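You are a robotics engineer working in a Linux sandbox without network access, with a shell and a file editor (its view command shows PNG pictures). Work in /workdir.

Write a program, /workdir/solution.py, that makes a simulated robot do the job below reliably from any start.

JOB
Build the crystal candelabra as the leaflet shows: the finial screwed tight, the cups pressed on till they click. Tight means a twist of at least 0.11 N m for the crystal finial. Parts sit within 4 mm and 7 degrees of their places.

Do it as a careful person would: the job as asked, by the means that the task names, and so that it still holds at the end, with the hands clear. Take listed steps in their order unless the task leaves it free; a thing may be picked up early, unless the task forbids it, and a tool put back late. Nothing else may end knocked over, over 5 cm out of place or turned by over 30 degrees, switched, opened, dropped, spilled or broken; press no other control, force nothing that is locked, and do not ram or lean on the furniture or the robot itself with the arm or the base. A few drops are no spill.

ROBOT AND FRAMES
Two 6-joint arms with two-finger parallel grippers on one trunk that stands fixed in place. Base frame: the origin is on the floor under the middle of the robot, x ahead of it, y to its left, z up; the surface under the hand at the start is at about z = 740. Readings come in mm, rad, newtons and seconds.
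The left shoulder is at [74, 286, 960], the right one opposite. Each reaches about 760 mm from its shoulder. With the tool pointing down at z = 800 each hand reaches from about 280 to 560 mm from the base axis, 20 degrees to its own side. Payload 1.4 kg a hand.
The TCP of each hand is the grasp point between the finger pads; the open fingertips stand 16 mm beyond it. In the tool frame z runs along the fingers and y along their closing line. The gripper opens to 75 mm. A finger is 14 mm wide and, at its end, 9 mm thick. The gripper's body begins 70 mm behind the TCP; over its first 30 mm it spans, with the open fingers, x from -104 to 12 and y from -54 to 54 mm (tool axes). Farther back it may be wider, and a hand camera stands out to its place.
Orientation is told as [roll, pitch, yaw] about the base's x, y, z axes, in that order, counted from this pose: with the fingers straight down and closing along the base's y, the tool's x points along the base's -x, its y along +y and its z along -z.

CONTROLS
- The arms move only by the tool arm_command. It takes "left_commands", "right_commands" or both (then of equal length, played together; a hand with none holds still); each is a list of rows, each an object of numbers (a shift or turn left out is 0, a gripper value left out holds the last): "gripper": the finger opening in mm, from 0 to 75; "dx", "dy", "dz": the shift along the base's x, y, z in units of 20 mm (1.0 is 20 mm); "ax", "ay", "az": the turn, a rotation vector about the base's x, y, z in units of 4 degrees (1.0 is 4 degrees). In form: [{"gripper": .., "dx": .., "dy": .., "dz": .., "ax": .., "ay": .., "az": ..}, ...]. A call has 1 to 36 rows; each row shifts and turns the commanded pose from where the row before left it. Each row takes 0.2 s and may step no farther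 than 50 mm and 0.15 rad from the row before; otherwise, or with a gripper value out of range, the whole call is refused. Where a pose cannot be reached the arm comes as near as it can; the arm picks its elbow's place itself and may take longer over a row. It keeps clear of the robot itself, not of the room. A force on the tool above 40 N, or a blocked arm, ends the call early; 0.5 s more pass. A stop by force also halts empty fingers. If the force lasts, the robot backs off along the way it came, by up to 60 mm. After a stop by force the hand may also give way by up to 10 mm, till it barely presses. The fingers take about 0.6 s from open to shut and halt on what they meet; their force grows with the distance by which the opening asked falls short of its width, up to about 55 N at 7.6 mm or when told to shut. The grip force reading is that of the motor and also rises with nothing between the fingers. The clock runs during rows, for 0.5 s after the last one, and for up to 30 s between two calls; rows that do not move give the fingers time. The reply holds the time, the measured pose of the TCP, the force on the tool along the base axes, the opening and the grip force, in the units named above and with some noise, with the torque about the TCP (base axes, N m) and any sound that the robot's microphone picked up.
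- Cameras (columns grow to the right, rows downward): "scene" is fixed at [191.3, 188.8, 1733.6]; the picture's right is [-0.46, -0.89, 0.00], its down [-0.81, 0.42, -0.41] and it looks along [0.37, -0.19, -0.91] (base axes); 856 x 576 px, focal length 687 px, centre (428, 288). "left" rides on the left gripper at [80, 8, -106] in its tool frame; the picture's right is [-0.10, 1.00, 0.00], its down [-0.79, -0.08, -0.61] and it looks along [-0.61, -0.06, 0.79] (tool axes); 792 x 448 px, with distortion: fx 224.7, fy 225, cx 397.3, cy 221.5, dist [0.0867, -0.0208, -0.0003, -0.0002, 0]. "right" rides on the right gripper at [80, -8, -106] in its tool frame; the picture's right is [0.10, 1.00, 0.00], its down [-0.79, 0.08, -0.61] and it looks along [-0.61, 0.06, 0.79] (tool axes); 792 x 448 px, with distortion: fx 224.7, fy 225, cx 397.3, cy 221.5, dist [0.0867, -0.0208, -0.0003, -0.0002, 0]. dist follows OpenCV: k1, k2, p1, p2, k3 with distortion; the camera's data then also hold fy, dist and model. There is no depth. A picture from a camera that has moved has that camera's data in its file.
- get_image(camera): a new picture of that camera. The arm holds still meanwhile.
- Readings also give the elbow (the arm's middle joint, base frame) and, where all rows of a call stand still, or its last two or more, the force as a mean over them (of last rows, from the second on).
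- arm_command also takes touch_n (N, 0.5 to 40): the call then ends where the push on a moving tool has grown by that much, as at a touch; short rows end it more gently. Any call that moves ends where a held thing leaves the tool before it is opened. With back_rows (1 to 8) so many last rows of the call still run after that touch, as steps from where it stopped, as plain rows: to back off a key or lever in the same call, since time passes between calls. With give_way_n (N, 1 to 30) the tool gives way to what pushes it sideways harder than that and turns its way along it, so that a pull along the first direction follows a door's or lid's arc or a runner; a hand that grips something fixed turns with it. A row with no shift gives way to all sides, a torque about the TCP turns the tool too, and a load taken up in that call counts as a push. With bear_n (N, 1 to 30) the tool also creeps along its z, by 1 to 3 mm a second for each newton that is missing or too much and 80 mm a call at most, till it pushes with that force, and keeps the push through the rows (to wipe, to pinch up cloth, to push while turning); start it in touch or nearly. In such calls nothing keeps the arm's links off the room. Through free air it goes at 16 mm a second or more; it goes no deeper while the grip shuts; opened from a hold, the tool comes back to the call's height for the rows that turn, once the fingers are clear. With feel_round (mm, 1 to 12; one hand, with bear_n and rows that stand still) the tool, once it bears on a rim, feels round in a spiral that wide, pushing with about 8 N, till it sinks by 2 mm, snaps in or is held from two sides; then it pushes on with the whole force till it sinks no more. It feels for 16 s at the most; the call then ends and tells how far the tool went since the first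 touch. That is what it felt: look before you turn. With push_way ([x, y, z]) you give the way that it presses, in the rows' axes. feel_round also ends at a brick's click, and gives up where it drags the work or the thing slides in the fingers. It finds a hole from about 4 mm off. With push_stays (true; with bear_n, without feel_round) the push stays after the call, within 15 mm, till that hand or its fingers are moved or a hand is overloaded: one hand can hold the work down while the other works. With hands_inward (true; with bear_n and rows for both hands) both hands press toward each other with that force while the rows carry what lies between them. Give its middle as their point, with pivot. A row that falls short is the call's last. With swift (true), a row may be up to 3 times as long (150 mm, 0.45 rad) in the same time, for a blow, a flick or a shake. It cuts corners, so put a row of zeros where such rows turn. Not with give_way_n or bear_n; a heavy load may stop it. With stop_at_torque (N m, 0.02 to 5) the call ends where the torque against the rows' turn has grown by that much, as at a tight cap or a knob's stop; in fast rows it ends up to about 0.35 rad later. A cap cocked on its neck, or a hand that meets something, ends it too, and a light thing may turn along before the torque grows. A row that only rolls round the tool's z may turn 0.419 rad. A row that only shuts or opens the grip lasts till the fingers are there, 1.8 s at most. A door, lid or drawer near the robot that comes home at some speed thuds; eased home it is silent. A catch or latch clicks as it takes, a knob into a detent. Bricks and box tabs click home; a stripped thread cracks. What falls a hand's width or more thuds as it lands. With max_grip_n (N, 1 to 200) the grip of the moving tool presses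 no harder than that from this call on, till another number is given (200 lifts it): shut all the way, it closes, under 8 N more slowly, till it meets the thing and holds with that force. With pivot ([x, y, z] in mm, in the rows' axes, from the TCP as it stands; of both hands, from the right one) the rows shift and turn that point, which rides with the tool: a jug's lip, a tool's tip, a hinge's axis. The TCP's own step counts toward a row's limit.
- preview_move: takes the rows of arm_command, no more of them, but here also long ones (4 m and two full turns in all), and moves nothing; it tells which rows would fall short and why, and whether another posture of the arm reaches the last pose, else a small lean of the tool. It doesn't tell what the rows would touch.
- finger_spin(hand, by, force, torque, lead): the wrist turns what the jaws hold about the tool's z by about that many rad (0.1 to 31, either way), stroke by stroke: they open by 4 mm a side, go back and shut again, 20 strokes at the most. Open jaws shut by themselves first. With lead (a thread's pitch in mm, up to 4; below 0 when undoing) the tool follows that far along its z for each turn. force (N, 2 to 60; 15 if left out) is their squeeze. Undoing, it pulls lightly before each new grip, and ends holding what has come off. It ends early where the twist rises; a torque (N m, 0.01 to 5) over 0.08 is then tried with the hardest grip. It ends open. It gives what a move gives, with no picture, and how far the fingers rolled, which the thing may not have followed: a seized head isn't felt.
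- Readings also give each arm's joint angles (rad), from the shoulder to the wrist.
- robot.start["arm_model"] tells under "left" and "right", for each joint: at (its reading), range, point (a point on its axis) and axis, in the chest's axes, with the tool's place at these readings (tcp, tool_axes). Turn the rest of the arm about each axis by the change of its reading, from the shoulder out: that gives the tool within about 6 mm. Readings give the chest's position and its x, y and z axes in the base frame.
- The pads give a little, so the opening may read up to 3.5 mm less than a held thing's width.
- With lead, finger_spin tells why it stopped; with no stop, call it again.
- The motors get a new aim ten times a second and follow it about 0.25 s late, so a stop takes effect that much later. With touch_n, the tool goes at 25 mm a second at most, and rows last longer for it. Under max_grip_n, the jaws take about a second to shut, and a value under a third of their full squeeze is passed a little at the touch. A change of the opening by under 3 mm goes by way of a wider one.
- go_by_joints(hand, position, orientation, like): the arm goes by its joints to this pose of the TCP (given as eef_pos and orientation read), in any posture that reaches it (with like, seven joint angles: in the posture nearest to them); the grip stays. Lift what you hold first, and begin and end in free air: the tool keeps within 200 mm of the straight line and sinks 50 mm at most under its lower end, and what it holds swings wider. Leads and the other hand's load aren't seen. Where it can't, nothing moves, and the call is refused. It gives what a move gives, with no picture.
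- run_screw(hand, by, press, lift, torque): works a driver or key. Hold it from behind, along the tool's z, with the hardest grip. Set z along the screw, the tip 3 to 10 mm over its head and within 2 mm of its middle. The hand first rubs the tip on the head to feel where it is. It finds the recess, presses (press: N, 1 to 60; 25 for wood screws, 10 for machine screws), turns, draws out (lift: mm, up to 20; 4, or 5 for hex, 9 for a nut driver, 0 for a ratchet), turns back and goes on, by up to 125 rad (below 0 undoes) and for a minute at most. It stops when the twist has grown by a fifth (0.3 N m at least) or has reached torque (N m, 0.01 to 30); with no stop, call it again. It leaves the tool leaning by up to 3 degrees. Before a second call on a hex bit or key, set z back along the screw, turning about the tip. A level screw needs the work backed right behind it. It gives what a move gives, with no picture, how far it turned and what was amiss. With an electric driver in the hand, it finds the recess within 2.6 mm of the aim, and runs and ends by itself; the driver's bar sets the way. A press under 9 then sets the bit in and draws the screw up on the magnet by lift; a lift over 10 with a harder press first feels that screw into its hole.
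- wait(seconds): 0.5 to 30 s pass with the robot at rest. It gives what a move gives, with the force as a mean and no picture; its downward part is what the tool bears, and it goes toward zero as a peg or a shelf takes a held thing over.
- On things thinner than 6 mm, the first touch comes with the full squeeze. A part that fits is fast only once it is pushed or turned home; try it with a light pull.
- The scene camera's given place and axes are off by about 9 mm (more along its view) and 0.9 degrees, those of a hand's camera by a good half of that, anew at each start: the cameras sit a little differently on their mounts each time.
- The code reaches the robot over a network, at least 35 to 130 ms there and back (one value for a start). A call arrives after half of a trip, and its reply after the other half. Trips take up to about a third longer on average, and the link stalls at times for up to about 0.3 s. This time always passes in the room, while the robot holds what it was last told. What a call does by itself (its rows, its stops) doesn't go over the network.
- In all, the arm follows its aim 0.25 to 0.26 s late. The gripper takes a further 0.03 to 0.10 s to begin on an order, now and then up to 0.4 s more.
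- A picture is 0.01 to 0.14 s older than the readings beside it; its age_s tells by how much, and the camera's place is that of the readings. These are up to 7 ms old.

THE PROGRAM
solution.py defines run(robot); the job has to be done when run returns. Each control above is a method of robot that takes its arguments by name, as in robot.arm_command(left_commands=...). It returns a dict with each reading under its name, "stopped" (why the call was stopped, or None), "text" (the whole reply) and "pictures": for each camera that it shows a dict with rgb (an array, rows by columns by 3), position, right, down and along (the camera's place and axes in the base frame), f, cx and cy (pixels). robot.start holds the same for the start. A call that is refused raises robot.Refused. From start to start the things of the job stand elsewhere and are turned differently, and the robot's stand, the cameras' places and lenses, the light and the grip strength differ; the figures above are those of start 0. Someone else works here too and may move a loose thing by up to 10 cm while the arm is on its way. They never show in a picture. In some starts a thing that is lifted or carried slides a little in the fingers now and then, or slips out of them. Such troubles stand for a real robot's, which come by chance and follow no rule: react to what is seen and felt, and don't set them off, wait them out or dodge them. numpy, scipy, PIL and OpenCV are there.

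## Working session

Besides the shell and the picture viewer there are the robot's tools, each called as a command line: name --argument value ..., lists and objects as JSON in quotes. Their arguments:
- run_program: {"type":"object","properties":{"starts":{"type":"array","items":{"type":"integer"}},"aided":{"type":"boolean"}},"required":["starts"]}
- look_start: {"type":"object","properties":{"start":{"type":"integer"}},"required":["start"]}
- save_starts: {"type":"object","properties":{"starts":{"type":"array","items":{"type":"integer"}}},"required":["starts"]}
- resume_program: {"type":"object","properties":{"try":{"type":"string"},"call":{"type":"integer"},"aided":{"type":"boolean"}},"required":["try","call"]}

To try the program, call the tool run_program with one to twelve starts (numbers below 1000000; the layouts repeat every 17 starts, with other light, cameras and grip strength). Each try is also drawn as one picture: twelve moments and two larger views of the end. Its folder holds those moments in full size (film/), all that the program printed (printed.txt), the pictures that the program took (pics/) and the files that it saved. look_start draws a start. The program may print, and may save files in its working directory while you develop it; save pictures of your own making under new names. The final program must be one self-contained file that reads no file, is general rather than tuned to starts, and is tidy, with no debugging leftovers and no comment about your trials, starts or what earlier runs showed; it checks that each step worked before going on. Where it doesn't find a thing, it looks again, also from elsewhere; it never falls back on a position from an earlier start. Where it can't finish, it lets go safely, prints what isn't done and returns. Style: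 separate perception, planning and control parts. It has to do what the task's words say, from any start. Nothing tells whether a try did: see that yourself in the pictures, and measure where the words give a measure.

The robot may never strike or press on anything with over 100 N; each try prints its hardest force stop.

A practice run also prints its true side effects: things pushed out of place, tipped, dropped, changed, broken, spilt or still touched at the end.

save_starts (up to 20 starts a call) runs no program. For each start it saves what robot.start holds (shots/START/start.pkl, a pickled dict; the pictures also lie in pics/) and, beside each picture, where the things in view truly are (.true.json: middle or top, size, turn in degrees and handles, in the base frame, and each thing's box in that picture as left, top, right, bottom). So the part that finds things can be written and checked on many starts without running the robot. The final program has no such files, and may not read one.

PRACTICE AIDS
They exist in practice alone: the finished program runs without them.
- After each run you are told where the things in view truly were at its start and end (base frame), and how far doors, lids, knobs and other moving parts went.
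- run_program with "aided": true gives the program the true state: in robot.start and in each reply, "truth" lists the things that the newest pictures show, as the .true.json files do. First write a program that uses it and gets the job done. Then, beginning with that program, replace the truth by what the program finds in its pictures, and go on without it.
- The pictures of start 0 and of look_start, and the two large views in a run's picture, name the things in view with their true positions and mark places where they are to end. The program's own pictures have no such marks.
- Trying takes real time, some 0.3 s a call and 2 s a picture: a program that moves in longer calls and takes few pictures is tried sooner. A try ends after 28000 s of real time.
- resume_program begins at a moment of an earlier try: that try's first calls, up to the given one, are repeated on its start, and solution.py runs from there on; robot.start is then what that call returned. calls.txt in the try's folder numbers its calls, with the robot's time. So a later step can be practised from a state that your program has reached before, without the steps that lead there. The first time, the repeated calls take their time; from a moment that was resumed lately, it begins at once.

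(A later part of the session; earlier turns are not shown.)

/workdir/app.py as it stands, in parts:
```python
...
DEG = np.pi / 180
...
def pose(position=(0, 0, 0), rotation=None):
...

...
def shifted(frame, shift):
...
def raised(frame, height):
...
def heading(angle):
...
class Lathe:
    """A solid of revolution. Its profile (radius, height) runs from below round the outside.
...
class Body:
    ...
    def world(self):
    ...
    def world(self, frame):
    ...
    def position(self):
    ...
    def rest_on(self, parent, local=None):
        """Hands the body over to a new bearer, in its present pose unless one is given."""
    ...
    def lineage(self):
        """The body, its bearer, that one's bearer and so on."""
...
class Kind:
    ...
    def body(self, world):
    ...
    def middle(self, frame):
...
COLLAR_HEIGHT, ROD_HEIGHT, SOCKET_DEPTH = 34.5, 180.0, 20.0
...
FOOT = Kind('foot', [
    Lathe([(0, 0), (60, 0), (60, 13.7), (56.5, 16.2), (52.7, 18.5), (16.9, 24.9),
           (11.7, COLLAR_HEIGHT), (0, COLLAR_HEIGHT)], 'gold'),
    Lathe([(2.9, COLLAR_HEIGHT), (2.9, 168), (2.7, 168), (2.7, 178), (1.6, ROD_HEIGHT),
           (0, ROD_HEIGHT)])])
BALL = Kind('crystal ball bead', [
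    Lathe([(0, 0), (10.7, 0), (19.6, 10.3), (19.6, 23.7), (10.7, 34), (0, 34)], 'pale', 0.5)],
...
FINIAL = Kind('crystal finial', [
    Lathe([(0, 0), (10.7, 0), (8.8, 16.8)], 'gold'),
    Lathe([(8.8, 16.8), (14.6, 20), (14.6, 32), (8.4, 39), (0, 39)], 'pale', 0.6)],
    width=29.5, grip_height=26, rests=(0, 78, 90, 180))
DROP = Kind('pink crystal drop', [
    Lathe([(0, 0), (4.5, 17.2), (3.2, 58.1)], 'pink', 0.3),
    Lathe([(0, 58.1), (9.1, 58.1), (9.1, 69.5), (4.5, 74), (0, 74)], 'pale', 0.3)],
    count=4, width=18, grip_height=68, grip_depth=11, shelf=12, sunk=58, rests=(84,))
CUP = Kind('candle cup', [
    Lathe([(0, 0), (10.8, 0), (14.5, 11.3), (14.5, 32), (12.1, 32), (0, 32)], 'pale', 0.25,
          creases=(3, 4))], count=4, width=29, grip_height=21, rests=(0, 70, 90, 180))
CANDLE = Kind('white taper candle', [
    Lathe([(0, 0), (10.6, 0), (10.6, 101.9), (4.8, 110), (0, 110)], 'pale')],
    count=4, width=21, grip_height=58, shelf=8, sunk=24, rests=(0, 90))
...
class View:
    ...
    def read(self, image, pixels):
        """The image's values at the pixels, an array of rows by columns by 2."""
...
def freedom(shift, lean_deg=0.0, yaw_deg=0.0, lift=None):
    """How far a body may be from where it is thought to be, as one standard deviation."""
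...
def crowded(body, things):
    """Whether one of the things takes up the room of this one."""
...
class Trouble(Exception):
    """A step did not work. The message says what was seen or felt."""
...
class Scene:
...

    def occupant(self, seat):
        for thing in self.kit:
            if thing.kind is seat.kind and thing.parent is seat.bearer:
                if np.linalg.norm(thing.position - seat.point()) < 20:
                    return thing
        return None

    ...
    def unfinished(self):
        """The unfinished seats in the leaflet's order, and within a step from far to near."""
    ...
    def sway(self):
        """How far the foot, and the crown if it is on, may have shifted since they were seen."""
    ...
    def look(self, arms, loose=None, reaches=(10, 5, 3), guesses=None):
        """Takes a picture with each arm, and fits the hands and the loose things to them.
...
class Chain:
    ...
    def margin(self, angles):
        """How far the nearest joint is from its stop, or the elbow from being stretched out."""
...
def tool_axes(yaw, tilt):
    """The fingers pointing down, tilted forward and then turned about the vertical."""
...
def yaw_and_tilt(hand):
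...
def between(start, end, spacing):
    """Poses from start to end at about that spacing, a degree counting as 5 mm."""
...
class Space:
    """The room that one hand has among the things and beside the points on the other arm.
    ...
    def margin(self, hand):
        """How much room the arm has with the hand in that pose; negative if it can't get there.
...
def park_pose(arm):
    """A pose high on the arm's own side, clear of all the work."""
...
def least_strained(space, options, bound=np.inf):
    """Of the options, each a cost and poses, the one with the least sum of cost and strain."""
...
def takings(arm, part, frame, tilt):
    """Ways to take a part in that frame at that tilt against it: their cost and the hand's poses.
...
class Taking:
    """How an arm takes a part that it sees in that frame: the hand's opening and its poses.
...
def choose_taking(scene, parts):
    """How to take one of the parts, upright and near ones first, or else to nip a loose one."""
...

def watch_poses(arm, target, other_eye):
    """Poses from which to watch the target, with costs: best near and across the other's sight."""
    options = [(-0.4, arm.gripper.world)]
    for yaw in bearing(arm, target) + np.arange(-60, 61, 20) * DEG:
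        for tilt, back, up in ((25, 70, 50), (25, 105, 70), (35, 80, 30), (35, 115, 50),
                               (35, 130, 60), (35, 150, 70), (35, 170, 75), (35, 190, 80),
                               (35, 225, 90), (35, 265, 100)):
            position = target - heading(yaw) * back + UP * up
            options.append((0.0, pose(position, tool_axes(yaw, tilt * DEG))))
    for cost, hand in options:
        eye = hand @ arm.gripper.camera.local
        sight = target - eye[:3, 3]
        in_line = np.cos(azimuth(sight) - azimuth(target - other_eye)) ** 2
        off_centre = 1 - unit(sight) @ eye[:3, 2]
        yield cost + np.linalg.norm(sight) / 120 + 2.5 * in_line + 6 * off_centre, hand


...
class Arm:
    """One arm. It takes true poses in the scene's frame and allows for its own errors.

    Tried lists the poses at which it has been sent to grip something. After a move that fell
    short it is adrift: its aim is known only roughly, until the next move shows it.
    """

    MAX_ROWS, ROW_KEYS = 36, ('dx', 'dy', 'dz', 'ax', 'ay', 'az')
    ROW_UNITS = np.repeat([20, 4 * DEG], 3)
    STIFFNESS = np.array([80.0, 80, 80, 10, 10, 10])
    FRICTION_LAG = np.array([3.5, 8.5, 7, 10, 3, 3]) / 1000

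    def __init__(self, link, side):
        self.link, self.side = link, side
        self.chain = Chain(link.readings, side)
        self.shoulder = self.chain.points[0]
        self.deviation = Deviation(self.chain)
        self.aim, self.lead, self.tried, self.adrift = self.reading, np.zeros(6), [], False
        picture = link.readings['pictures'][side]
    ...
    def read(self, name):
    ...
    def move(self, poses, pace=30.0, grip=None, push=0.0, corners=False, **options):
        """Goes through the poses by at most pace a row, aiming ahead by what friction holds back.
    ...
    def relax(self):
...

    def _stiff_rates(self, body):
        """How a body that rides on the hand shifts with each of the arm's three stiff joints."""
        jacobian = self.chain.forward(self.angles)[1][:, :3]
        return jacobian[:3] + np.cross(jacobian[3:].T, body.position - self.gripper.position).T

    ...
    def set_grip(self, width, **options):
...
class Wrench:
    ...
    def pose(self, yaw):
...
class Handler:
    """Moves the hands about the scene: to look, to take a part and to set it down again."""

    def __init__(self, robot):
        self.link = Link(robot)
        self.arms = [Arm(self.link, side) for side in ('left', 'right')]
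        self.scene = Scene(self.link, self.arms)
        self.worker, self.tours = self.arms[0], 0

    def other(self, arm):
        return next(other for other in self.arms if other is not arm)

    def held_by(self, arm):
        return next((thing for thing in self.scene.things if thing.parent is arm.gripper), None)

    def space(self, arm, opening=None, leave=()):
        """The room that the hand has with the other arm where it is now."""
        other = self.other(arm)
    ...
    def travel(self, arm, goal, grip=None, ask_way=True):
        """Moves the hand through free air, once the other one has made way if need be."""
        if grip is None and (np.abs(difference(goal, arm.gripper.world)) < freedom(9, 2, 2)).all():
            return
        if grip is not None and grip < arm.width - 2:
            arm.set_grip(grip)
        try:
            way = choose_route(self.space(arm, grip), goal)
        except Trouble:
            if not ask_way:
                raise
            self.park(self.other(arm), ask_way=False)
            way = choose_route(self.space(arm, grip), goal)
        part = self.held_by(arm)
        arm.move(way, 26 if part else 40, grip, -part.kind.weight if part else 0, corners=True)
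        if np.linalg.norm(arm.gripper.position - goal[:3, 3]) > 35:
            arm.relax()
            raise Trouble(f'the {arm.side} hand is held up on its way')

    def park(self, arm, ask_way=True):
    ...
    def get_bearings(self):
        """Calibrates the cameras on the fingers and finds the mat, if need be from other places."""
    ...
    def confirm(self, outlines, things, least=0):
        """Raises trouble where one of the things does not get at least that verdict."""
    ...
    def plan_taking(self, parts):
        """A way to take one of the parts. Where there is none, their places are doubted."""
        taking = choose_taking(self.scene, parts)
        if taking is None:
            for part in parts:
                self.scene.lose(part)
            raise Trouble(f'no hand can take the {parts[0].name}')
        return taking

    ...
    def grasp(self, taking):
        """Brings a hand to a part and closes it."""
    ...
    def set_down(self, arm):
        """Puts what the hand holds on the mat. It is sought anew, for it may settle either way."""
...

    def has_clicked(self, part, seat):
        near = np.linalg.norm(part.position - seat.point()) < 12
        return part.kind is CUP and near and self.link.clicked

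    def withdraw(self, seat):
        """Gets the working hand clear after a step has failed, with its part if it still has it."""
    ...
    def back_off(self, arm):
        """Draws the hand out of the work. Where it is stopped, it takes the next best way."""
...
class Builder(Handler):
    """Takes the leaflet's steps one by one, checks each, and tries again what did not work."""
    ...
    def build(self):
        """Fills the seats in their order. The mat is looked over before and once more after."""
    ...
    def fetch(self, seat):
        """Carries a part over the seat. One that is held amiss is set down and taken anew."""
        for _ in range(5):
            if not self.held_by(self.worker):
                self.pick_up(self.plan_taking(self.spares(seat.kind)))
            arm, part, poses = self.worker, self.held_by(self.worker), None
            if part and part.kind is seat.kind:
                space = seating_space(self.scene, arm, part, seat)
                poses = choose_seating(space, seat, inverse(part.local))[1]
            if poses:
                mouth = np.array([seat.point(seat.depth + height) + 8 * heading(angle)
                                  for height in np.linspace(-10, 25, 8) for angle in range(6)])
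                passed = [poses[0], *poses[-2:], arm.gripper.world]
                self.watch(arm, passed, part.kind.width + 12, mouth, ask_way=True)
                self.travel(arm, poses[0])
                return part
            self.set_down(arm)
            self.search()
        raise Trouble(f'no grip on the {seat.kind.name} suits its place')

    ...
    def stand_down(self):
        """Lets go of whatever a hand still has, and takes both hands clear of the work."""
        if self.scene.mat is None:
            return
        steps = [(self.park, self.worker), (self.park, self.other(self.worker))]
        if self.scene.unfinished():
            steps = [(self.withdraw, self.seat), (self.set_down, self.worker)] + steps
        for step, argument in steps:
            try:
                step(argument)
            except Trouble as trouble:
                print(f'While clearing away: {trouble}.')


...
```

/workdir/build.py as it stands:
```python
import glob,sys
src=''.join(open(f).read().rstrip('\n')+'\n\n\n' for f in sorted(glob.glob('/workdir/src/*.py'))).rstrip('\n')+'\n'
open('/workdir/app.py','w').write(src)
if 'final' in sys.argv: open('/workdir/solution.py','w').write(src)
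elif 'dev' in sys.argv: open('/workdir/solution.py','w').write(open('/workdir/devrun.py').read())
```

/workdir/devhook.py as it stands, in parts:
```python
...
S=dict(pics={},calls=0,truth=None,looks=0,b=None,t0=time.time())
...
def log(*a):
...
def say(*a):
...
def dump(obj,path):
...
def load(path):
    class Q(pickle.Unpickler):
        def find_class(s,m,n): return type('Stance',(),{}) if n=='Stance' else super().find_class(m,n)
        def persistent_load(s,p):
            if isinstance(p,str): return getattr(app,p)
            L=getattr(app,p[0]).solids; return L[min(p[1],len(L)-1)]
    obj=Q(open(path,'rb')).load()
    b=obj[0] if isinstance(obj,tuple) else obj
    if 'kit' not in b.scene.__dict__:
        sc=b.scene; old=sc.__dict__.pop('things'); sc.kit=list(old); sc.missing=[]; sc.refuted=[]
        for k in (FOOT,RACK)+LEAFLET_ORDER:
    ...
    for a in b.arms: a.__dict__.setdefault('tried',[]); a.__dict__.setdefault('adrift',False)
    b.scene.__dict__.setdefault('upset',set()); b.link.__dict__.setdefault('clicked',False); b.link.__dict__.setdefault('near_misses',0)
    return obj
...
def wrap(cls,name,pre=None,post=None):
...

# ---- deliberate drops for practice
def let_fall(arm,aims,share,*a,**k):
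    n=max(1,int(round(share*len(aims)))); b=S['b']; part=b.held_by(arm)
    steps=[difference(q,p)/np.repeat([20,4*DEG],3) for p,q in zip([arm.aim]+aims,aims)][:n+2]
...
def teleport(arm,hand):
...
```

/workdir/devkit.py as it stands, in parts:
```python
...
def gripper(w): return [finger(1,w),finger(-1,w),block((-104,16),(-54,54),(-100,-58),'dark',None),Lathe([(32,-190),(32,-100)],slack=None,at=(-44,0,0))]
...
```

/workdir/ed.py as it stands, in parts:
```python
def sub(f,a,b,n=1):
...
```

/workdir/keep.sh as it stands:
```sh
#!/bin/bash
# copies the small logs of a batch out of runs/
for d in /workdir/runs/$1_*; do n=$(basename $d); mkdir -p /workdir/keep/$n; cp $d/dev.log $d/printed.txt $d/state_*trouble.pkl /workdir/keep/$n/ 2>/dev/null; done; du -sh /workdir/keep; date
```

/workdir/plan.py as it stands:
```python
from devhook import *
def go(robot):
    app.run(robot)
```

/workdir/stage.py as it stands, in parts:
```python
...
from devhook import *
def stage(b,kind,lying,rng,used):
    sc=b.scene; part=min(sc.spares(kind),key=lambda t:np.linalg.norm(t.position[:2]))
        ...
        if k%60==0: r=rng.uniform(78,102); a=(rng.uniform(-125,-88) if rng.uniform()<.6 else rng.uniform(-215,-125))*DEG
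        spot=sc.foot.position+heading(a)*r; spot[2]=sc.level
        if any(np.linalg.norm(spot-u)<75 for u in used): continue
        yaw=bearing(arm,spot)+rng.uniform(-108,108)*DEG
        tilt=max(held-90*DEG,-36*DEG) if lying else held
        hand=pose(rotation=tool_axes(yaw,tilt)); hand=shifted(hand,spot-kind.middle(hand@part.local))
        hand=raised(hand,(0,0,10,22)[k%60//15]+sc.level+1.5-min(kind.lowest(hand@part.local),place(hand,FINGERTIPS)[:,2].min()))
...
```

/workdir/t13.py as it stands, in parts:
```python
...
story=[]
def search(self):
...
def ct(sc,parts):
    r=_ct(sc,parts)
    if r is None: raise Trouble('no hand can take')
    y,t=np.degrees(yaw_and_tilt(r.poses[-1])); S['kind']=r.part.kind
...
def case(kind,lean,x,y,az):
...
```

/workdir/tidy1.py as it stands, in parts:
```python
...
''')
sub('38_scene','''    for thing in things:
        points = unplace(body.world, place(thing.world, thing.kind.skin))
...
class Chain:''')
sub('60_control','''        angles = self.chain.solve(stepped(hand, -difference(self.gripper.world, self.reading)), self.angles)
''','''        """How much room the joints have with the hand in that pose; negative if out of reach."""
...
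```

```bash
cd /workdir; export OMP_NUM_THREADS=1 OPENBLAS_NUM_THREADS=1
python3 - <<'E'
from ed import sub
sub('20_kit', """    Lathe([(2.9, COLLAR_HEIGHT), (2.9, 168), (2.7, 168), (2.7, 178), (1.6, ROD_HEIGHT),
           (0, ROD_HEIGHT)])])
""", """    Lathe([(2.9, COLLAR_HEIGHT), (2.9, 168), (2.7, 168), (2.7, 178), (1.6, ROD_HEIGHT),
           (0, ROD_HEIGHT)])], width=29.5, grip_height=195)  # Its handle is the tight finial.
""")
sub('50_plan', '''def watch_poses(arm, target, other_eye):
''', '''def siding(scene, parts):
    """A spot along the mat for the candelabra, so that it no longer hems in one of the parts."""
    foot, along = scene.foot, scene.mat.world[:3, 1]
    along = along * np.sign((foot.position - scene.rack.position) @ along)
    for part in parts:
        offset = (part.kind.middle(part.world) - foot.position) * (1, 1, 0)
        if foot not in part.lineage() and np.linalg.norm(offset) < 170 and offset @ along < 50:
            return foot.position + along * (offset @ along + 215)
    return None


def choose_carrying(scene, spot):
    """How a free hand takes the candelabra to the spot; None if it can't, or if it stands there."""
    foot, opening, shift = scene.foot, FOOT.width + 20, spot - scene.foot.position
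    loose = [thing for thing in scene.things if thing.parent is None and thing is not foot]
    way = [FOOT.body(frame) for frame in between(foot.world, shifted(foot.world, shift), 20)]
    if (np.linalg.norm(shift) < 15 or any(crowded(body, loose) for body in way)
            or not any(thing.kind is FINIAL and thing.fixed for thing in scene.things)):
        return None
    best = (np.inf, None)
    for arm in [arm for arm in scene.arms if not scene.held_by(arm)]:
        space, reach = Space(scene, arm, opening), np.linalg.norm(spot - arm.shoulder) / 200
        options = [(cost + reach, poses) for tilt in (35, 40, 45, 50)
                   for cost, poses in takings(arm, foot, foot.world, tilt * DEG)
                   if all(space.margin(shifted(hand, shift)) > 0.15 for hand in poses[::2])]
        cost, poses = least_strained(space, options, best[0])
        if poses:
            best = (cost, Taking(arm, foot, foot.world, opening, poses))
    return best[1]


def watch_poses(arm, target, other_eye):
''')
sub('38_scene', '''    def occupant(self, seat):
''', '''    def held_by(self, arm):
        return next((thing for thing in self.things if thing.parent is arm.gripper), None)

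    def occupant(self, seat):
''')
sub('60_control', '''    def _stiff_rates(self, body):
''', '''    def convey(self, shift):
        """Shifts a load that stands on the mat, pulling just hard enough to keep it off."""
        start = self.gripper.world
        for pull in np.arange(3.0, self.PAYLOAD):
            self.move([raised(start, 16)], 8, push=-pull)
            if self.gripper.position[2] > start[2, 3] + 10:
                end = shifted(start, shift)
                self.move([raised(end, 16), end], 6, push=-pull, corners=True)
                return
        raise Trouble(f'the {self.side} hand does not get its load off the mat')

    def _stiff_rates(self, body):
''')
sub('60_control', '''    STIFFNESS = np.array([80.0, 80, 80, 10, 10, 10])
''', '''    STIFFNESS, PAYLOAD = np.array([80.0, 80, 80, 10, 10, 10]), 13.7
''')
sub('70_job', '''    def held_by(self, arm):
        return next((thing for thing in self.scene.things if thing.parent is arm.gripper), None)

''', '')
s=open('src/70_job.py').read().replace('self.held_by(', 'self.scene.held_by(');open('src/70_job.py','w').write(s)
sub('70_job', '''    """Moves the hands about the scene: to look, to take a part and to set it down again."""
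''', '''    """Moves the hands about the scene: to look, to take a part and to set it down again.

    Home is where the candelabra belongs, once it has been carried aside.
    """
''')
sub('70_job', '''        self.worker, self.tours = self.arms[0], 0
''', '''        self.worker, self.tours, self.home = self.arms[0], 0, None
''')
sub('70_job', '''        """A way to take one of the parts. Where there is none, their places are doubted."""
        taking = choose_taking(self.scene, parts)
''', '''        """A way to take one of the parts, if need be with the candelabra carried aside.

        Where there is none, their places are doubted.
        """
        taking = choose_taking(self.scene, parts)
        hemmed_in = taking is None or taking.rough and self.home is None
        if hemmed_in and self.carry(siding(self.scene, parts)):
            taking = choose_taking(self.scene, parts)
''')
sub('70_job', '''    def has_clicked(self, part, seat):
''', '''    def carry(self, spot):
        """Has a free hand carry the candelabra to the spot, if there is one. Tells if it did."""
        foot, worker = self.scene.foot, self.worker
        taking = None if spot is None else choose_carrying(self.scene, spot)
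        if taking is None:
            return False
        arm, stand = taking.arm, foot.world
        self.home = foot.position if self.home is None else self.home
        self.park(self.other(arm))
        try:
            self.grasp(taking)
            arm.convey((spot - foot.position) * (1, 1, 0))
        finally:
            self.worker = worker
            foot.rest_on(None)
            foot.world = shifted(stand, (foot.position - stand[:3, 3]) * (1, 1, 0))
            arm.relax()
            arm.set_grip(taking.opening)
            self.back_off(arm)
        loose = self.scene.sway() | {foot: freedom(5, 0.25, lift=0)}
        self.confirm(self.scene.look([arm], loose, (16, 8, 3)), [foot], least=1)
        if np.linalg.norm(foot.position - spot) > 15:
            raise Trouble('the candelabra has not come to its spot')
        return True

    def has_clicked(self, part, seat):
''')
sub('70_job', '''            if part and part.kind is seat.kind:
                space =''', '''            if part and part.kind is seat.kind:
                self.carry(self.home)
                space =''')
sub('70_job', '''        steps = [(self.park, self.worker), (self.park, self.other(self.worker))]
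        if self.scene.unfinished():
            steps = [(self.withdraw, self.seat), (self.set_down, self.worker)] + steps
''', '''        steps = [(self.carry, self.home), (self.park, self.worker),
                 (self.park, self.other(self.worker))]
        if self.scene.unfinished():
            steps = [(self.withdraw, self.seat), (self.set_down, self.worker)] + steps
''')
E
sed -i 's/self\.held_by(/self.scene.held_by(/g; s/b\.held_by(/b.scene.held_by(/g' devhook.py; sed -i "s/    b.scene.__dict__.setdefault('upset',set())/    b.__dict__.setdefault('home',None); b.scene.__dict__.setdefault('upset',set())/" devhook.py; grep -n "held_by" *.py | grep -v "^app.py\|^solution.py" | cut -c1-160; python3 build.py; awk 'length>100' app.py; python3 unused.py
```

```text
devhook.py:147:wrap(Handler,'set_down',pre=lambda self,arm:self.scene.held_by(arm) and say('set down',self.scene.held_by(arm).name,'held at',round(yaw_and_tilt(
devhook.py:153:    n=max(1,int(round(share*len(aims)))); b=S['b']; part=b.scene.held_by(arm)
devhook.py:165:        p=self.scene.held_by(arm); S['fall']=when[p.kind].pop(0) if p and when.get(p.kind) else None
t25.py:7:        print('  NO ROUTE',arm.side,'held',S['b'].held_by(arm) and 1,'from',st[:3,3],np.degrees(yaw_and_tilt(st)),'c%.1f m%.2f'%(space.clearance(st),sp
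t40.py:10:part=b.held_by(arm); print(np.degrees(yaw_and_tilt(inverse(part.local))))
t44.py:4:sc.look(arms,loose,*a,**k); arm=b.worker; part=b.held_by(arm); seat=sc.unfinished()[0]
[]
outline {'eye'}
```

```bash
cd /workdir; export OMP_NUM_THREADS=1 OPENBLAS_NUM_THREADS=1; cat > t51.py <<'E'
from t13 import *
import t13
Arm.relax=lambda self:None
_carry=Handler.carry
def carry(self,spot):
    k=S['kind']; S['kind']=FOOT; w=self.worker
    try: r=_carry(self,spot)
    finally: S['kind']=k
    if spot is not None: story.append(f"CARRY{'' if r else '-no'}{spot[:2].round()}")
    return r
Handler.carry=carry
_cc=choose_carrying
def cc(sc,spot):
    r=_cc(sc,spot)
    if r: story.append(f"{r.arm.side[0]}{np.degrees(yaw_and_tilt(r.poses[-1])).round()}")
    return r
app.choose_carrying=cc
if __name__=='__main__':
    rng=np.random.default_rng(int(sys.argv[1])); res=[]
    if sys.argv[1]=='0':
        for c in ((CUP,0,524,-95,0),(CUP,90,594,-70,30),(CUP,0,464,-93,0),(CUP,0,503,-100,0)): case(*c)
    for kind in (CUP,DROP,CANDLE)*int(sys.argv[2]):
        while 1:
            r=rng.uniform(72,125); a=rng.uniform(-np.pi,np.pi) if rng.uniform()<.3 else rng.uniform(-2.2,0)
            x,y=int(497+r*np.cos(a)),int(-6+r*np.sin(a))
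            r=case(kind,round(rng.choice(kind.rests)/DEG),x,y,int(rng.integers(-180,180)))
            if r: res.append(r); break
    print(res.count('OK  '),len(res))
E
(timeout 560 python3 t51.py 0 3 > /tmp/m1 2>&1 & timeout 560 python3 t51.py 1 4 > /tmp/m2 2>&1; wait); cat /tmp/m1 /tmp/m2 | cut -c1-330
```

```text
OK   cup 0 (524, -95) az 0 cpu39 r(y-46,t20,th20,back,NIP45) l[-46.  40.] CARRY[500. 120.] l(y-40,t45,th45) r[56. 50.] CARRY[499.   4.]
FAIL cup 90 (594, -70) az 30 cpu20 no hand can take
OK   cup 0 (464, -93) az 0 cpu3 r(y39,t50,th50,back)
OK   cup 0 (503, -100) az 0 cpu36 r(y4,t45,th45,back,NIP30) l[-46.  40.] CARRY[500. 115.] r(y-24,t35,th35) l[-23.  50.] CARRY[499.   4.]
OK   cup 0 (394, -32) az -175 cpu2 r(y39,t50,th50)
FAIL drop 84 (571, -93) az 169 cpu8 no hand can take
FAIL candle 90 (589, -45) az 61 cpu18 no hand can take
OK   cup 0 (511, 110) az 124 cpu22 l(y-93,t55,th55,back,NIP0) rest0@390,297,az-40 l(y-0,t30,th30)
OK   drop 84 (500, -123) az -117 cpu26 r(y32,t50,th-33,back,NIP0) l[-46.  50.] CARRY[500.  92.] r(y10,t35,th-45,back,NIP0) rest84@387,-63,az-161 l(y-161,t-34,th50) r[54. 45.] CARRY[499.   2.]
OK   candle 0 (429, -72) az 61 cpu3 r(y44,t55,th55)
OK   cup 70 (519, -109) az 178 cpu49 r(y-7,t50,th-20,back,narrow,NIP30) l[-46.  40.] CARRY[500. 106.] r(y-7,t55,th-15,back,NIP0) rest0@387,-183,az-30 r(y20,t30,th30) l[-12.  35.] CARRY[499.   4.]
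FAIL drop 84 (586, -92) az 122 cpu8 no hand can take
OK   candle 90 (513, 85) az 124 cpu13 l(y-53,t50,th-40,back,NIP0) rest90@390,297,az107 l(y107,t-35,th55)
6 9
OK   cup 180 (466, -100) az 161 cpu36 r(y36,t55,th-125,back,NIP0) l[-46.  40.] CARRY[500. 115.] r(y16,t50,th-130,back,NIP0) rest90@386,-303,az80 r(y80,t-30,th60) l[-23.  50.] CARRY[499.   4.]
FAIL drop 84 (579, -38) az -88 cpu10 no hand can take
OK   candle 0 (494, 95) az 121 cpu33 l(y75,t-25,th-25,back,NIP-15) rest0@390,297,az-20 l(y12,t50,th50)
OK   cup 90 (500, -95) az -136 cpu46 l(y17,t55,th-35,back,NIP0) l[-46.  40.] CARRY[500. 120.] r(y-45,t20,th-70,NIP0) rest90@386,-303,az169 r(y-11,t50,th-40) l[-22.  50.] CARRY[499.   4.] rest0@386,-303,az110 r(y36,t30,th30) CARRY-no[499.   4.]
FAIL drop 84 (482, -83) az -17 cpu12 no hand can take
OK   candle 0 (495, -91) az -6 cpu6 r(y62,t60,th60)
FAIL cup 70 (598, -76) az 14 cpu23 no hand can take
OK   drop 84 (411, 10) az -29 cpu16 l(y-40,t55,th139,back,NIP0) l[-46.  50.] CARRY[501. 224.] r(y-29,t-4,th80) l[-10.  50.] CARRY[499.   2.]
FAIL candle 90 (565, -42) az -50 cpu21 no hand can take
FAIL cup 90 (615, 15) az 133 cpu26 no hand can take
FAIL drop 84 (568, -29) az -15 cpu9 no hand can take
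OK   candle 90 (441, 81) az 3 cpu11 l(y-2,t55,th145,back,NIP0) rest90@430,297,az5 l(y5,t-0,th90)
6 12
```

```bash
cd /workdir; export OMP_NUM_THREADS=1 OPENBLAS_NUM_THREADS=1; sed -i "s/    if r is None: raise Trouble('no hand can take')/    if r is None: story.append('none'); return None/" t13.py; cat > t52.py <<'E'
from t51 import *
C=[(CUP,90,594,-70,30),(DROP,84,571,-93,169),(CANDLE,90,589,-45,61),(DROP,84,586,-92,122),(DROP,84,579,-38,-88),(DROP,84,482,-83,-17),(CUP,70,598,-76,14),(CANDLE,90,565,-42,-50),(CUP,90,615,15,133),(DROP,84,568,-29,-15),(CUP,0,545,-90,0),(CUP,0,585,-40,0)]
for c in C[int(sys.argv[1])::2]: case(*c)
E
(timeout 560 python3 t52.py 0 > /tmp/m1 2>&1 & timeout 560 python3 t52.py 1 > /tmp/m2 2>&1; wait); cat /tmp/m1 /tmp/m2 | cut -c1-330
```

```text
OK   cup 90 (594, -70) az 30 cpu35 none l[-46.  40.] CARRY[500. 146.] r(y30,t30,th120) l[-19.  50.] CARRY[499.   4.] rest90@386,-303,az-0 r(y-0,t-10,th80) CARRY-no[499.   4.]
OK   candle 90 (589, -45) az 61 cpu69 none l[-22.  40.] CARRY[500. 171.] r(y56,t20,th109,NIP-15) rest90@386,-303,az5 r(y5,t-0,th90) l[-16.  50.] CARRY[499.   4.]
OK   drop 84 (579, -38) az -88 cpu45 none l[-46.  50.] CARRY[500. 177.] r(y95,t-0,th-83,NIP-15) rest84@388,-23,az119 r(y119,t-4,th80) l[-16.  50.] CARRY[499.   2.]
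OK   cup 70 (598, -76) az 14 cpu41 none l[-46.  40.] CARRY[500. 140.] r(y14,t30,th100) l[-20.  50.] CARRY[499.   4.] rest70@386,-303,az-0 r(y-0,t-0,th70) CARRY-no[499.   4.]
OK   cup 90 (615, 15) az 133 cpu50 none l[-46.  40.] CARRY[501. 231.] l(y-47,t40,th-50) the left hand has no clear way r(y40,t50,th-40,back,NIP0) rest90@386,-263,az167 r(y-13,t50,th-40) l[-9. 50.] CARRY[499.   4.] rest0@386,-303,az110 r(y-0,t30,th30) CARRY-no[499.   4.]
OK   cup 0 (545, -90) az 0 cpu50 none l[-46.  40.] CARRY[500. 125.] l(y-39,t45,th45,narrow) r[56. 50.] CARRY[499.   4.]
OK   drop 84 (571, -93) az 169 cpu35 none l[-46.  50.] CARRY[500. 122.] r(y-17,t45,th-39,back,narrow,NIP0) rest84@388,-23,az156 r(y156,t-34,th50) l[-22.  50.] CARRY[499.   2.]
OK   drop 84 (586, -92) az 122 cpu40 none l[-46.  50.] CARRY[500. 124.] r(y-36,t35,th-49,back,NIP0) rest84@388,-23,az128 r(y128,t-34,th50) l[-22.  50.] CARRY[499.   2.]
OK   drop 84 (482, -83) az -17 cpu27 none l[-46.  50.] CARRY[500. 132.] r(y-17,t46,th130) l[-21.  50.] CARRY[499.   2.] rest84@386,-223,az13 r(y13,t-4,th80) CARRY-no[499.   2.]
FAIL candle 90 (565, -42) az -50 cpu24 none CARRY-no[500. 173.] no hand can take the white taper candle
FAIL drop 84 (568, -29) az -15 cpu12 none CARRY-no[501. 186.] no hand can take the pink crystal drop
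OK   cup 0 (585, -40) az 0 cpu49 none l[-46.  40.] CARRY[500. 176.] r(y2,t40,th40) l[-16.  50.] CARRY[499.   4.]
```

```bash
cd /workdir; export OMP_NUM_THREADS=1 OPENBLAS_NUM_THREADS=1; python3 - <<'E'
s=open('stage.py').read()
s=s.replace("def stage(b,kind,lying,rng,used):","def stage(b,kind,lying,rng,used,zone=None):")
s=s.replace("""        spot=sc.foot.position+heading(a)*r; spot[2]=sc.level
""","""        if zone and k%60==0: r=rng.uniform(*zone[0]); a=rng.uniform(*zone[1])*DEG
        spot=sc.foot.position+heading(a)*r; spot[2]=sc.level
""")
s+='''

def slot():
    for k in range(99):
        try: os.close(os.open(f'/workdir/tmp/slots/{k}',os.O_CREAT|os.O_EXCL)); return k
        except FileExistsError: pass
def gap_run(robot,variants):
    k=slot(); kind,lying,zone=variants[k%len(variants)]
    rng=np.random.default_rng(int(abs(np.sum(robot.start['left_eef_pos'])*1000+np.sum(robot.start['pictures']['left']['rgb'][::9,::9]))))
    b=Builder(robot); b.get_bearings(); b.search(); say('variant',k,kind.name,lying,zone)
    try: stage(b,kind,lying,rng,[],zone)
    except Trouble as t: say('staging trouble',t); b.withdraw(b.seat); b.set_down(b.worker)
    b.search(); Builder.get_bearings=lambda self:None
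    for arm in b.arms: arm.tried=[]
    try: b.build()
    except Impasse as i: say(f'Stopping: {i}.')
    b.stand_down()
    left=[s.kind.name for s in b.scene.unfinished()]; say('Not done: '+', '.join(left) if left else 'The candelabra is built.')
'''
open('stage.py','w').write(s)
s=open('devhook.py').read()
s=s.replace("# ---- deliberate drops for practice","""def _foot(): return [(t['centre'],t['yaw'],t['tilt']) for t in S['truth'] or [] if 'foot' in t['name']]
def _c0(self,spot):
    S['carry']=self.scene.foot.position.copy(),_foot()
    if spot is not None: dump(self,f"state_{S['calls']}_carry.pkl")
wrap(Handler,'carry',_c0,lambda self,r,spot:spot is not None and (r or np.linalg.norm(spot-self.scene.foot.position)>15) and say('CARRY',r,'c',S['calls'],S['carry'][0][:2].round(),'to',spot[:2].round(),'now',self.scene.foot.position[:2].round(),'true',S['carry'][1],_foot()))
wrap(Arm,'convey',lambda self,s:log('## convey',self.side,s,np.degrees(yaw_and_tilt(self.gripper.world))),lambda self,r,s:log('## conveyed'))
# ---- deliberate drops for practice""")
open('devhook.py','w').write(s)
open('plan.py','w').write('''from devhook import *
import stage
GAP=((86,104),(-80,-66))
def go(robot):
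    stage.gap_run(robot,[(CUP,False,GAP),(CUP,True,((90,115),(-60,-20))),(CANDLE,True,((85,105),(-95,-40))),(DROP,True,((80,105),(-90,-40)))])
''')
E
mkdir -p tmp/slots; rm -f tmp/slots/*; python3 build.py dev; cat > t53.py <<'E'
# offline: is the staging feasible?
from t13 import *
import stage,t13
stage.say=print
for kind,lying,zone in [(CUP,False,((86,104),(-80,-66))),(CUP,True,((90,115),(-60,-20))),(CANDLE,True,((85,105),(-95,-40))),(DROP,True,((80,105),(-90,-40)))]:
  for seed in (0,1):
    b=S['b']=load('runs/026_start1/state_8_stock.pkl')
    for arm in b.arms: teleport(arm,park_pose(arm))
    t=time.time()
    try: stage.stage(b,kind,lying,np.random.default_rng(seed),[],zone)
    except Trouble as e: print('T',e)
    print(round(time.time()-t))
E
timeout 500 python3 t53.py; df -h /workdir | tail -1
```

```text
STAGED candle cup [529.1 -82.8] upright
5
STAGED candle cup [517.7 -88.5] upright
5
no staging for candle cup
15
no staging for candle cup
13
T the place for the right hand is not free
13
T the place for the right hand is not free
14
no staging for pink crystal drop
17
no staging for pink crystal drop
15
/dev/vda        252G   18G   64G  22% /
```

```bash
cd /workdir; export OMP_NUM_THREADS=1 OPENBLAS_NUM_THREADS=1; python3 - <<'E'
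s=open('stage.py').read()
s=s.replace("""        hand=pose(rotation=tool_axes(yaw,tilt)); hand=shifted(hand,spot""","""        if zone and lying: tilt=held-{CUP:50,CANDLE:20,DROP:10}[kind]*DEG
        hand=pose(rotation=tool_axes(yaw,tilt)); hand=shifted(hand,spot""")
s=s.replace("def gap_run(robot,variants):","def gap_run(robot,variants,forced=()):")
s=s.replace("""    for arm in b.arms: arm.tried=[]
    try: b.build()
    except Impasse as i: say(f'Stopping: {i}.')
    b.stand_down()
    left=[s.kind.name for s in b.scene.unfinished()]; say('Not done: '+', '.join(left) if left else 'The candelabra is built.')
""","""    for arm in b.arms: arm.tried=[]
    inner=Builder.fetch; forced=[f for f in forced if f[0] is not kind]
    def fetch(self,seat):
        key=(seat.kind,sum(s.kind is seat.kind for s in self.scene.unfinished()))
        if key in forced:
            forced.remove(key); say('FORCED CARRY',seat.kind.name); self.carry(self.scene.foot.position+self.scene.mat.world[:3,1]*rng.uniform(110,230))
        return inner(self,seat)
    Builder.fetch=fetch
    try: b.build()
    except Impasse as i: say(f'Stopping: {i}.')
    b.stand_down()
    left=[s.kind.name for s in b.scene.unfinished()]; say('Not done: '+', '.join(left) if left else 'The candelabra is built.')
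""")
open('stage.py','w').write(s)
open('plan.py','w').write('''from devhook import *
import stage
GAP=((86,104),(-80,-66))
def go(robot):
    stage.gap_run(robot,[(CUP,False,GAP),(CUP,True,((86,110),(-85,-50))),(CUP,False,GAP),(DROP,True,((80,105),(-90,-55)))],[(CANDLE,1)])
''')
E
grep -c "forced" stage.py; sed -i 's/^for kind,lying,zone in .*/for kind,lying,zone in [(CUP,True,((86,110),(-85,-50))),(CANDLE,True,((85,105),(-95,-55))),(DROP,True,((80,105),(-90,-55)))]:/' t53.py; timeout 500 python3 t53.py; rm -f tmp/slots/*
```

```text
4
no staging for candle cup
25
no staging for candle cup
26
STAGED white taper candle [537.1 -78.2] lying
11
STAGED white taper candle [ 511.2 -105.6] lying
11
T unreachable in move
7
STAGED pink crystal drop [ 517.3 -104.3] lying
7
```

```bash
cd /workdir; sed -i 's/(CUP,True,((86,110),(-85,-50)))/(CANDLE,True,((85,105),(-95,-55)))/' plan.py; cat plan.py; rm -f tmp/slots/*; head -3 solution.py
```

```text
from devhook import *
import stage
GAP=((86,104),(-80,-66))
def go(robot):
    stage.gap_run(robot,[(CUP,False,GAP),(CANDLE,True,((85,105),(-95,-55))),(CUP,False,GAP),(DROP,True,((80,105),(-90,-55)))],[(CANDLE,1)])
import sys,os,pickle,time,json,traceback,glob
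sys.path.insert(0,'/workdir')
import numpy as np
```

run_program --starts '[600,601,602,603]' --aided true

```text
start 600: the program ran to its end; ended at 1584 s after 842 calls; force stops 0; side effects: none; picture: runs/042_start600/film.png
truly, at the start (base frame, mm): candelabra foot middle [495.0, -5.0, 838.0], turned -90.0 degrees; crystal ball bead middle [390.0, 295.0, 765.0], turned -90.0 degrees; rhinestone spacer middle [390.0, 220.0, 754.0], turned -90.0 degrees; pink barrel bead middle [390.0, 150.0, 770.0], turned -90.0 degrees; candelabra crown middle [540.0, 230.0, 770.0], turned -45.0 degrees; pink crystal drop middle [535.0, -150.0, 797.0], turned -90.0 degrees; white taper candle middle [610.0, -150.0, 811.0], turned -90.0 degrees; pink crystal drop middle [535.0, -205.0, 797.0], turned -90.0 degrees; white taper candle middle [610.0, -205.0, 811.0], turned -90.0 degrees; pink crystal drop middle [535.0, -260.0, 797.0], turned -90.0 degrees; white taper candle middle [610.0, -260.0, 811.0], turned -90.0 degrees; pink crystal drop middle [535.0, -315.0, 797.0], turned -90.0 degrees; white taper candle middle [610.0, -315.0, 811.0], turned -90.0 degrees; crystal finial middle [383.0, -230.0, 767.0], turned 180.0 degrees; candle cup middle [455.0, -150.0, 764.0], turned 180.0 degrees; candle cup middle [455.0, -205.0, 764.0], turned 180.0 degrees
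truly, at the end (base frame, mm): candelabra foot middle [497.0, 2.0, 838.0], turned -101.0 degrees; crystal ball bead middle [497.0, 2.0, 799.0], turned -122.0 degrees; rhinestone spacer middle [497.0, 3.0, 822.0], turned -97.0 degrees; pink barrel bead middle [497.0, 3.0, 851.0], turned -111.0 degrees; candelabra crown middle [497.0, 2.0, 894.0], turned -100.0 degrees; pink crystal drop middle [547.0, 36.0, 883.0], turned -58.0 degrees; white taper candle middle [580.0, -12.0, 966.0], turned -53.0 degrees; pink crystal drop middle [531.0, -50.0, 883.0], turned -61.0 degrees; white taper candle middle [511.0, 86.0, 966.0], turned -35.0 degrees; pink crystal drop middle [461.0, 51.0, 883.0], turned -64.0 degrees; white taper candle middle [482.0, -82.0, 966.0], turned -55.0 degrees; pink crystal drop middle [445.0, -35.0, 883.0], turned -76.0 degrees; white taper candle middle [413.0, 17.0, 966.0], turned -36.0 degrees; crystal finial middle [497.0, 2.0, 936.0], turned 148.0 degrees; candle cup middle [413.0, 17.0, 915.0], turned -124.0 degrees; candle cup middle [580.0, -12.0, 915.0], turned 136.0 degrees
variant 0 candle cup False ((86, 104), (-80, -66))
STAGED candle cup [512.7 -99.1] upright
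follow rack [ 542.4 -231.3  743.9] True [ 555.1 -247.3  743.9]
A step did not work: the foot is not seen where it was.
NIP candle cup [ 526. -108.] lean 0 r [-8. 55.] roll 30 skew 30
set down candle cup held at 56
FORCED CARRY white taper candle
A step did not work: the foot is not seen where it was.
The candelabra is built.
checkpoint end call 842 t 1583.7 real 3339

start 601: the program ran to its end; ended at 1320 s after 748 calls; force stops 0; side effects: none; picture: runs/042_start601/film.png
truly, at the start (base frame, mm): candelabra foot middle [495.0, -5.0, 838.0], turned -90.0 degrees; crystal ball bead middle [390.0, 295.0, 765.0], turned -90.0 degrees; rhinestone spacer middle [390.0, 220.0, 754.0], turned -90.0 degrees; pink barrel bead middle [390.0, 150.0, 770.0], turned -90.0 degrees; candelabra crown middle [540.0, 230.0, 770.0], turned -45.0 degrees; pink crystal drop middle [535.0, -150.0, 797.0], turned -90.0 degrees; white taper candle middle [610.0, -150.0, 811.0], turned -90.0 degrees; pink crystal drop middle [535.0, -205.0, 797.0], turned -90.0 degrees; white taper candle middle [610.0, -205.0, 811.0], turned -90.0 degrees; pink crystal drop middle [535.0, -260.0, 797.0], turned -90.0 degrees; white taper candle middle [610.0, -260.0, 811.0], turned -90.0 degrees; pink crystal drop middle [535.0, -315.0, 797.0], turned -90.0 degrees; white taper candle middle [610.0, -315.0, 811.0], turned -90.0 degrees; crystal finial middle [383.0, -230.0, 767.0], turned 180.0 degrees; candle cup middle [455.0, -150.0, 764.0], turned 180.0 degrees; candle cup middle [455.0, -205.0, 764.0], turned 180.0 degrees
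truly, at the end (base frame, mm): candelabra foot middle [496.0, -6.0, 838.0], turned -93.0 degrees; crystal ball bead middle [496.0, -5.0, 799.0], turned -115.0 degrees; rhinestone spacer middle [496.0, -5.0, 822.0], turned -89.0 degrees; pink barrel bead middle [497.0, -6.0, 851.0], turned -101.0 degrees; candelabra crown middle [497.0, -6.0, 894.0], turned -88.0 degrees; pink crystal drop middle [538.0, 39.0, 883.0], turned -89.0 degrees; white taper candle middle [582.0, -3.0, 966.0], turned -82.0 degrees; pink crystal drop middle [542.0, -48.0, 883.0], turned -31.0 degrees; white taper candle middle [500.0, -90.0, 966.0], turned -60.0 degrees; pink crystal drop middle [452.0, 38.0, 883.0], turned -58.0 degrees; white taper candle middle [494.0, 79.0, 966.0], turned -3.0 degrees; pink crystal drop middle [454.0, -50.0, 883.0], turned -60.0 degrees; white taper candle middle [412.0, -9.0, 966.0], turned -47.0 degrees; crystal finial middle [496.0, -6.0, 936.0], turned 161.0 degrees; candle cup middle [412.0, -9.0, 915.0], turned 123.0 degrees; candle cup middle [582.0, -3.0, 915.0], turned 149.0 degrees
variant 2 candle cup False ((86, 104), (-80, -66))
follow candle cup [ 461.6 -157.7  749.2] True [436.8 -95.2 749.2]
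staging trouble the candle cup has been moved
A step did not work: the right hand does not get to its place.
FORCED CARRY white taper candle
A step did not work: the foot is not seen where it was.
The candelabra is built.
checkpoint end call 748 t 1320.3 real 2853

start 602: the program ran to its end; ended at 1130 s after 580 calls; force stops 0; side effects: none; picture: runs/042_start602/film.png
truly, at the start (base frame, mm): candelabra foot middle [495.0, -5.0, 838.0], turned -90.0 degrees; crystal ball bead middle [390.0, 295.0, 765.0], turned -90.0 degrees; rhinestone spacer middle [390.0, 220.0, 754.0], turned -90.0 degrees; pink barrel bead middle [390.0, 150.0, 770.0], turned -90.0 degrees; candelabra crown middle [540.0, 230.0, 770.0], turned -45.0 degrees; pink crystal drop middle [535.0, -150.0, 797.0], turned -90.0 degrees; white taper candle middle [610.0, -150.0, 811.0], turned -90.0 degrees; pink crystal drop middle [535.0, -205.0, 797.0], turned -90.0 degrees; white taper candle middle [610.0, -205.0, 811.0], turned -90.0 degrees; pink crystal drop middle [535.0, -260.0, 797.0], turned -90.0 degrees; white taper candle middle [610.0, -260.0, 811.0], turned -90.0 degrees; pink crystal drop middle [535.0, -315.0, 797.0], turned -90.0 degrees; white taper candle middle [610.0, -315.0, 811.0], turned -90.0 degrees; crystal finial middle [383.0, -230.0, 767.0], turned 180.0 degrees; candle cup middle [455.0, -150.0, 764.0], turned 180.0 degrees; candle cup middle [455.0, -205.0, 764.0], turned 180.0 degrees
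truly, at the end (base frame, mm): candelabra foot middle [497.0, -3.0, 838.0], turned -94.0 degrees; crystal ball bead middle [497.0, -3.0, 799.0], turned -116.0 degrees; rhinestone spacer middle [497.0, -3.0, 822.0], turned -116.0 degrees; pink barrel bead middle [497.0, -3.0, 851.0], turned -105.0 degrees; candelabra crown middle [497.0, -3.0, 894.0], turned -93.0 degrees; pink crystal drop middle [532.0, -58.0, 754.0], turned -68.0 degrees; white taper candle middle [610.0, -150.0, 811.0], turned -90.0 degrees; pink crystal drop middle [544.0, 40.0, 883.0], turned -53.0 degrees; white taper candle middle [610.0, -205.0, 811.0], turned -90.0 degrees; pink crystal drop middle [539.0, -49.0, 883.0], turned -54.0 degrees; white taper candle middle [610.0, -260.0, 811.0], turned -90.0 degrees; pink crystal drop middle [455.0, 43.0, 883.0], turned -70.0 degrees; white taper candle middle [610.0, -315.0, 811.0], turned -90.0 degrees; crystal finial middle [497.0, -3.0, 936.0], turned 154.0 degrees; candle cup middle [456.0, -150.0, 764.0], turned 180.0 degrees; candle cup middle [456.0, -205.0, 764.0], turned 180.0 degrees
variant 3 pink crystal drop True ((80, 105), (-90, -55))
STAGED pink crystal drop [512.4 -91.7] lying
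A step did not work: the foot is not seen where it was.
A step did not work: the foot is not seen where it was.
A step did not work: the foot is not seen where it was.
Stopping: the crown is not found.
Not done: pink crystal drop, candle cup, candle cup, candle cup, candle cup, white taper candle, white taper candle, white taper candle, white taper candle
checkpoint end call 580 t 1130.2 real 2424

start 603: the program ran to its end; ended at 1586 s after 832 calls; force stops 0; side effects: none; picture: runs/042_start603/film.png
truly, at the start (base frame, mm): candelabra foot middle [495.0, -5.0, 838.0], turned -90.0 degrees; crystal ball bead middle [390.0, 295.0, 765.0], turned -90.0 degrees; rhinestone spacer middle [390.0, 220.0, 754.0], turned -90.0 degrees; pink barrel bead middle [390.0, 150.0, 770.0], turned -90.0 degrees; candelabra crown middle [540.0, 230.0, 770.0], turned -45.0 degrees; pink crystal drop middle [535.0, -150.0, 797.0], turned -90.0 degrees; white taper candle middle [610.0, -150.0, 811.0], turned -90.0 degrees; pink crystal drop middle [535.0, -205.0, 797.0], turned -90.0 degrees; white taper candle middle [610.0, -205.0, 811.0], turned -90.0 degrees; pink crystal drop middle [535.0, -260.0, 797.0], turned -90.0 degrees; white taper candle middle [610.0, -260.0, 811.0], turned -90.0 degrees; pink crystal drop middle [535.0, -315.0, 797.0], turned -90.0 degrees; white taper candle middle [610.0, -315.0, 811.0], turned -90.0 degrees; crystal finial middle [383.0, -230.0, 767.0], turned 180.0 degrees; candle cup middle [455.0, -150.0, 764.0], turned 180.0 degrees; candle cup middle [455.0, -205.0, 764.0], turned 180.0 degrees
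truly, at the end (base frame, mm): candelabra foot middle [496.0, -17.0, 838.0], turned -80.0 degrees; crystal ball bead middle [496.0, -16.0, 799.0], turned -101.0 degrees; rhinestone spacer middle [496.0, -17.0, 822.0], turned -77.0 degrees; pink barrel bead middle [496.0, -17.0, 851.0], turned -91.0 degrees; candelabra crown middle [497.0, -17.0, 894.0], turned -79.0 degrees; pink crystal drop middle [530.0, 34.0, 883.0], turned -62.0 degrees; white taper candle middle [546.0, -90.0, 759.0], turned 124.0 degrees; pink crystal drop middle [547.0, -51.0, 883.0], turned -27.0 degrees; white taper candle middle [580.0, -1.0, 966.0], turned -17.0 degrees; pink crystal drop middle [445.0, 18.0, 883.0], turned -44.0 degrees; white taper candle middle [480.0, 66.0, 966.0], turned -2.0 degrees; pink crystal drop middle [461.0, -67.0, 883.0], turned -60.0 degrees; white taper candle middle [513.0, -100.0, 966.0], turned -42.0 degrees; crystal finial middle [496.0, -17.0, 936.0], turned 169.0 degrees; candle cup middle [580.0, 0.0, 915.0], turned 145.0 degrees; candle cup middle [480.0, 66.0, 915.0], turned -173.0 degrees
variant 1 white taper candle True ((85, 105), (-95, -55))
STAGED white taper candle [495.6 -99.2] lying
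A step did not work: the foot is not seen where it was.
A step did not work: the foot is not seen where it was.
A step did not work: the crown is not seen where it was.
A step did not work: the foot is not seen where it was.
Stopping: the crown is not found.
Not done: white taper candle
checkpoint end call 832 t 1586.3 real 3354
```

```bash
cd /workdir; ./keep.sh 042; for s in 600 602; do echo == $s; grep -n "convey\|foot is not\|crown is not" runs/042_start$s/dev.log | cut -c1-150; done; n=$(grep -n "## convey " runs/042_start600/dev.log | head -1 | cut -d: -f1); sed -n "$((n-14)),$((n+32))p" runs/042_start600/dev.log | cut -c1-260
```

```text
21M	/workdir/keep
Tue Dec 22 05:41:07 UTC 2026
== 600
928:## A step did not work: the foot is not seen where it was.
1182:## A step did not work: the foot is not seen where it was.
== 602
714:## A step did not work: the foot is not seen where it was.
761:## A step did not work: the foot is not seen where it was.
830:## A step did not work: the foot is not seen where it was.
910:## Stopping: the crown is not found.sed: invalid option -- '1'
Usage: sed [OPTION]... {script-only-if-no-other-script} [input-file]...

  -n, --quiet, --silent
                 suppress automatic printing of pattern space
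      --debug
                 annotate program execution
  -e script, --expression=script
                 add the script to the commands to be executed
  -f script-file, --file=script-file
                 add the contents of script-file to the commands to be executed
  --follow-symlinks
                 follow symlinks when processing in place
  -i[SUFFIX], --in-place[=SUFFIX]
                 edit files in place (makes backup if SUFFIX supplied)
  -l N, --line-length=N
                 specify the desired line-wrap length for the 'l' command
  --posix
                 disable all GNU extensions.
  -E, -r, --regexp-extended
                 use extended regular expressions in the script
                 (for portability use POSIX -E).
  -s, --separate
                 consider files as separate rather than as a single,
                 continuous long stream.
      --sandbox
                 operate in sandbox mode (disable e/r/w commands).
  -u, --unbuffered
                 load minimal amounts of data from the input files and flush
                 the output buffers more often
  -z, --null-data
                 separate lines by NUL characters
      --help     display this help and exit
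      --version  output version information and exit

If no -e, --expression, -f, or --file option is given, then the first
non-option argument is taken as the sed script to interpret.  All
remaining arguments are names of input files; if no input files are
specified, then the standard input is read.

GNU sed home page: <https://www.gnu.org/software/sed/>.
General help using GNU software: <https://www.gnu.org/gethelp/>.
```

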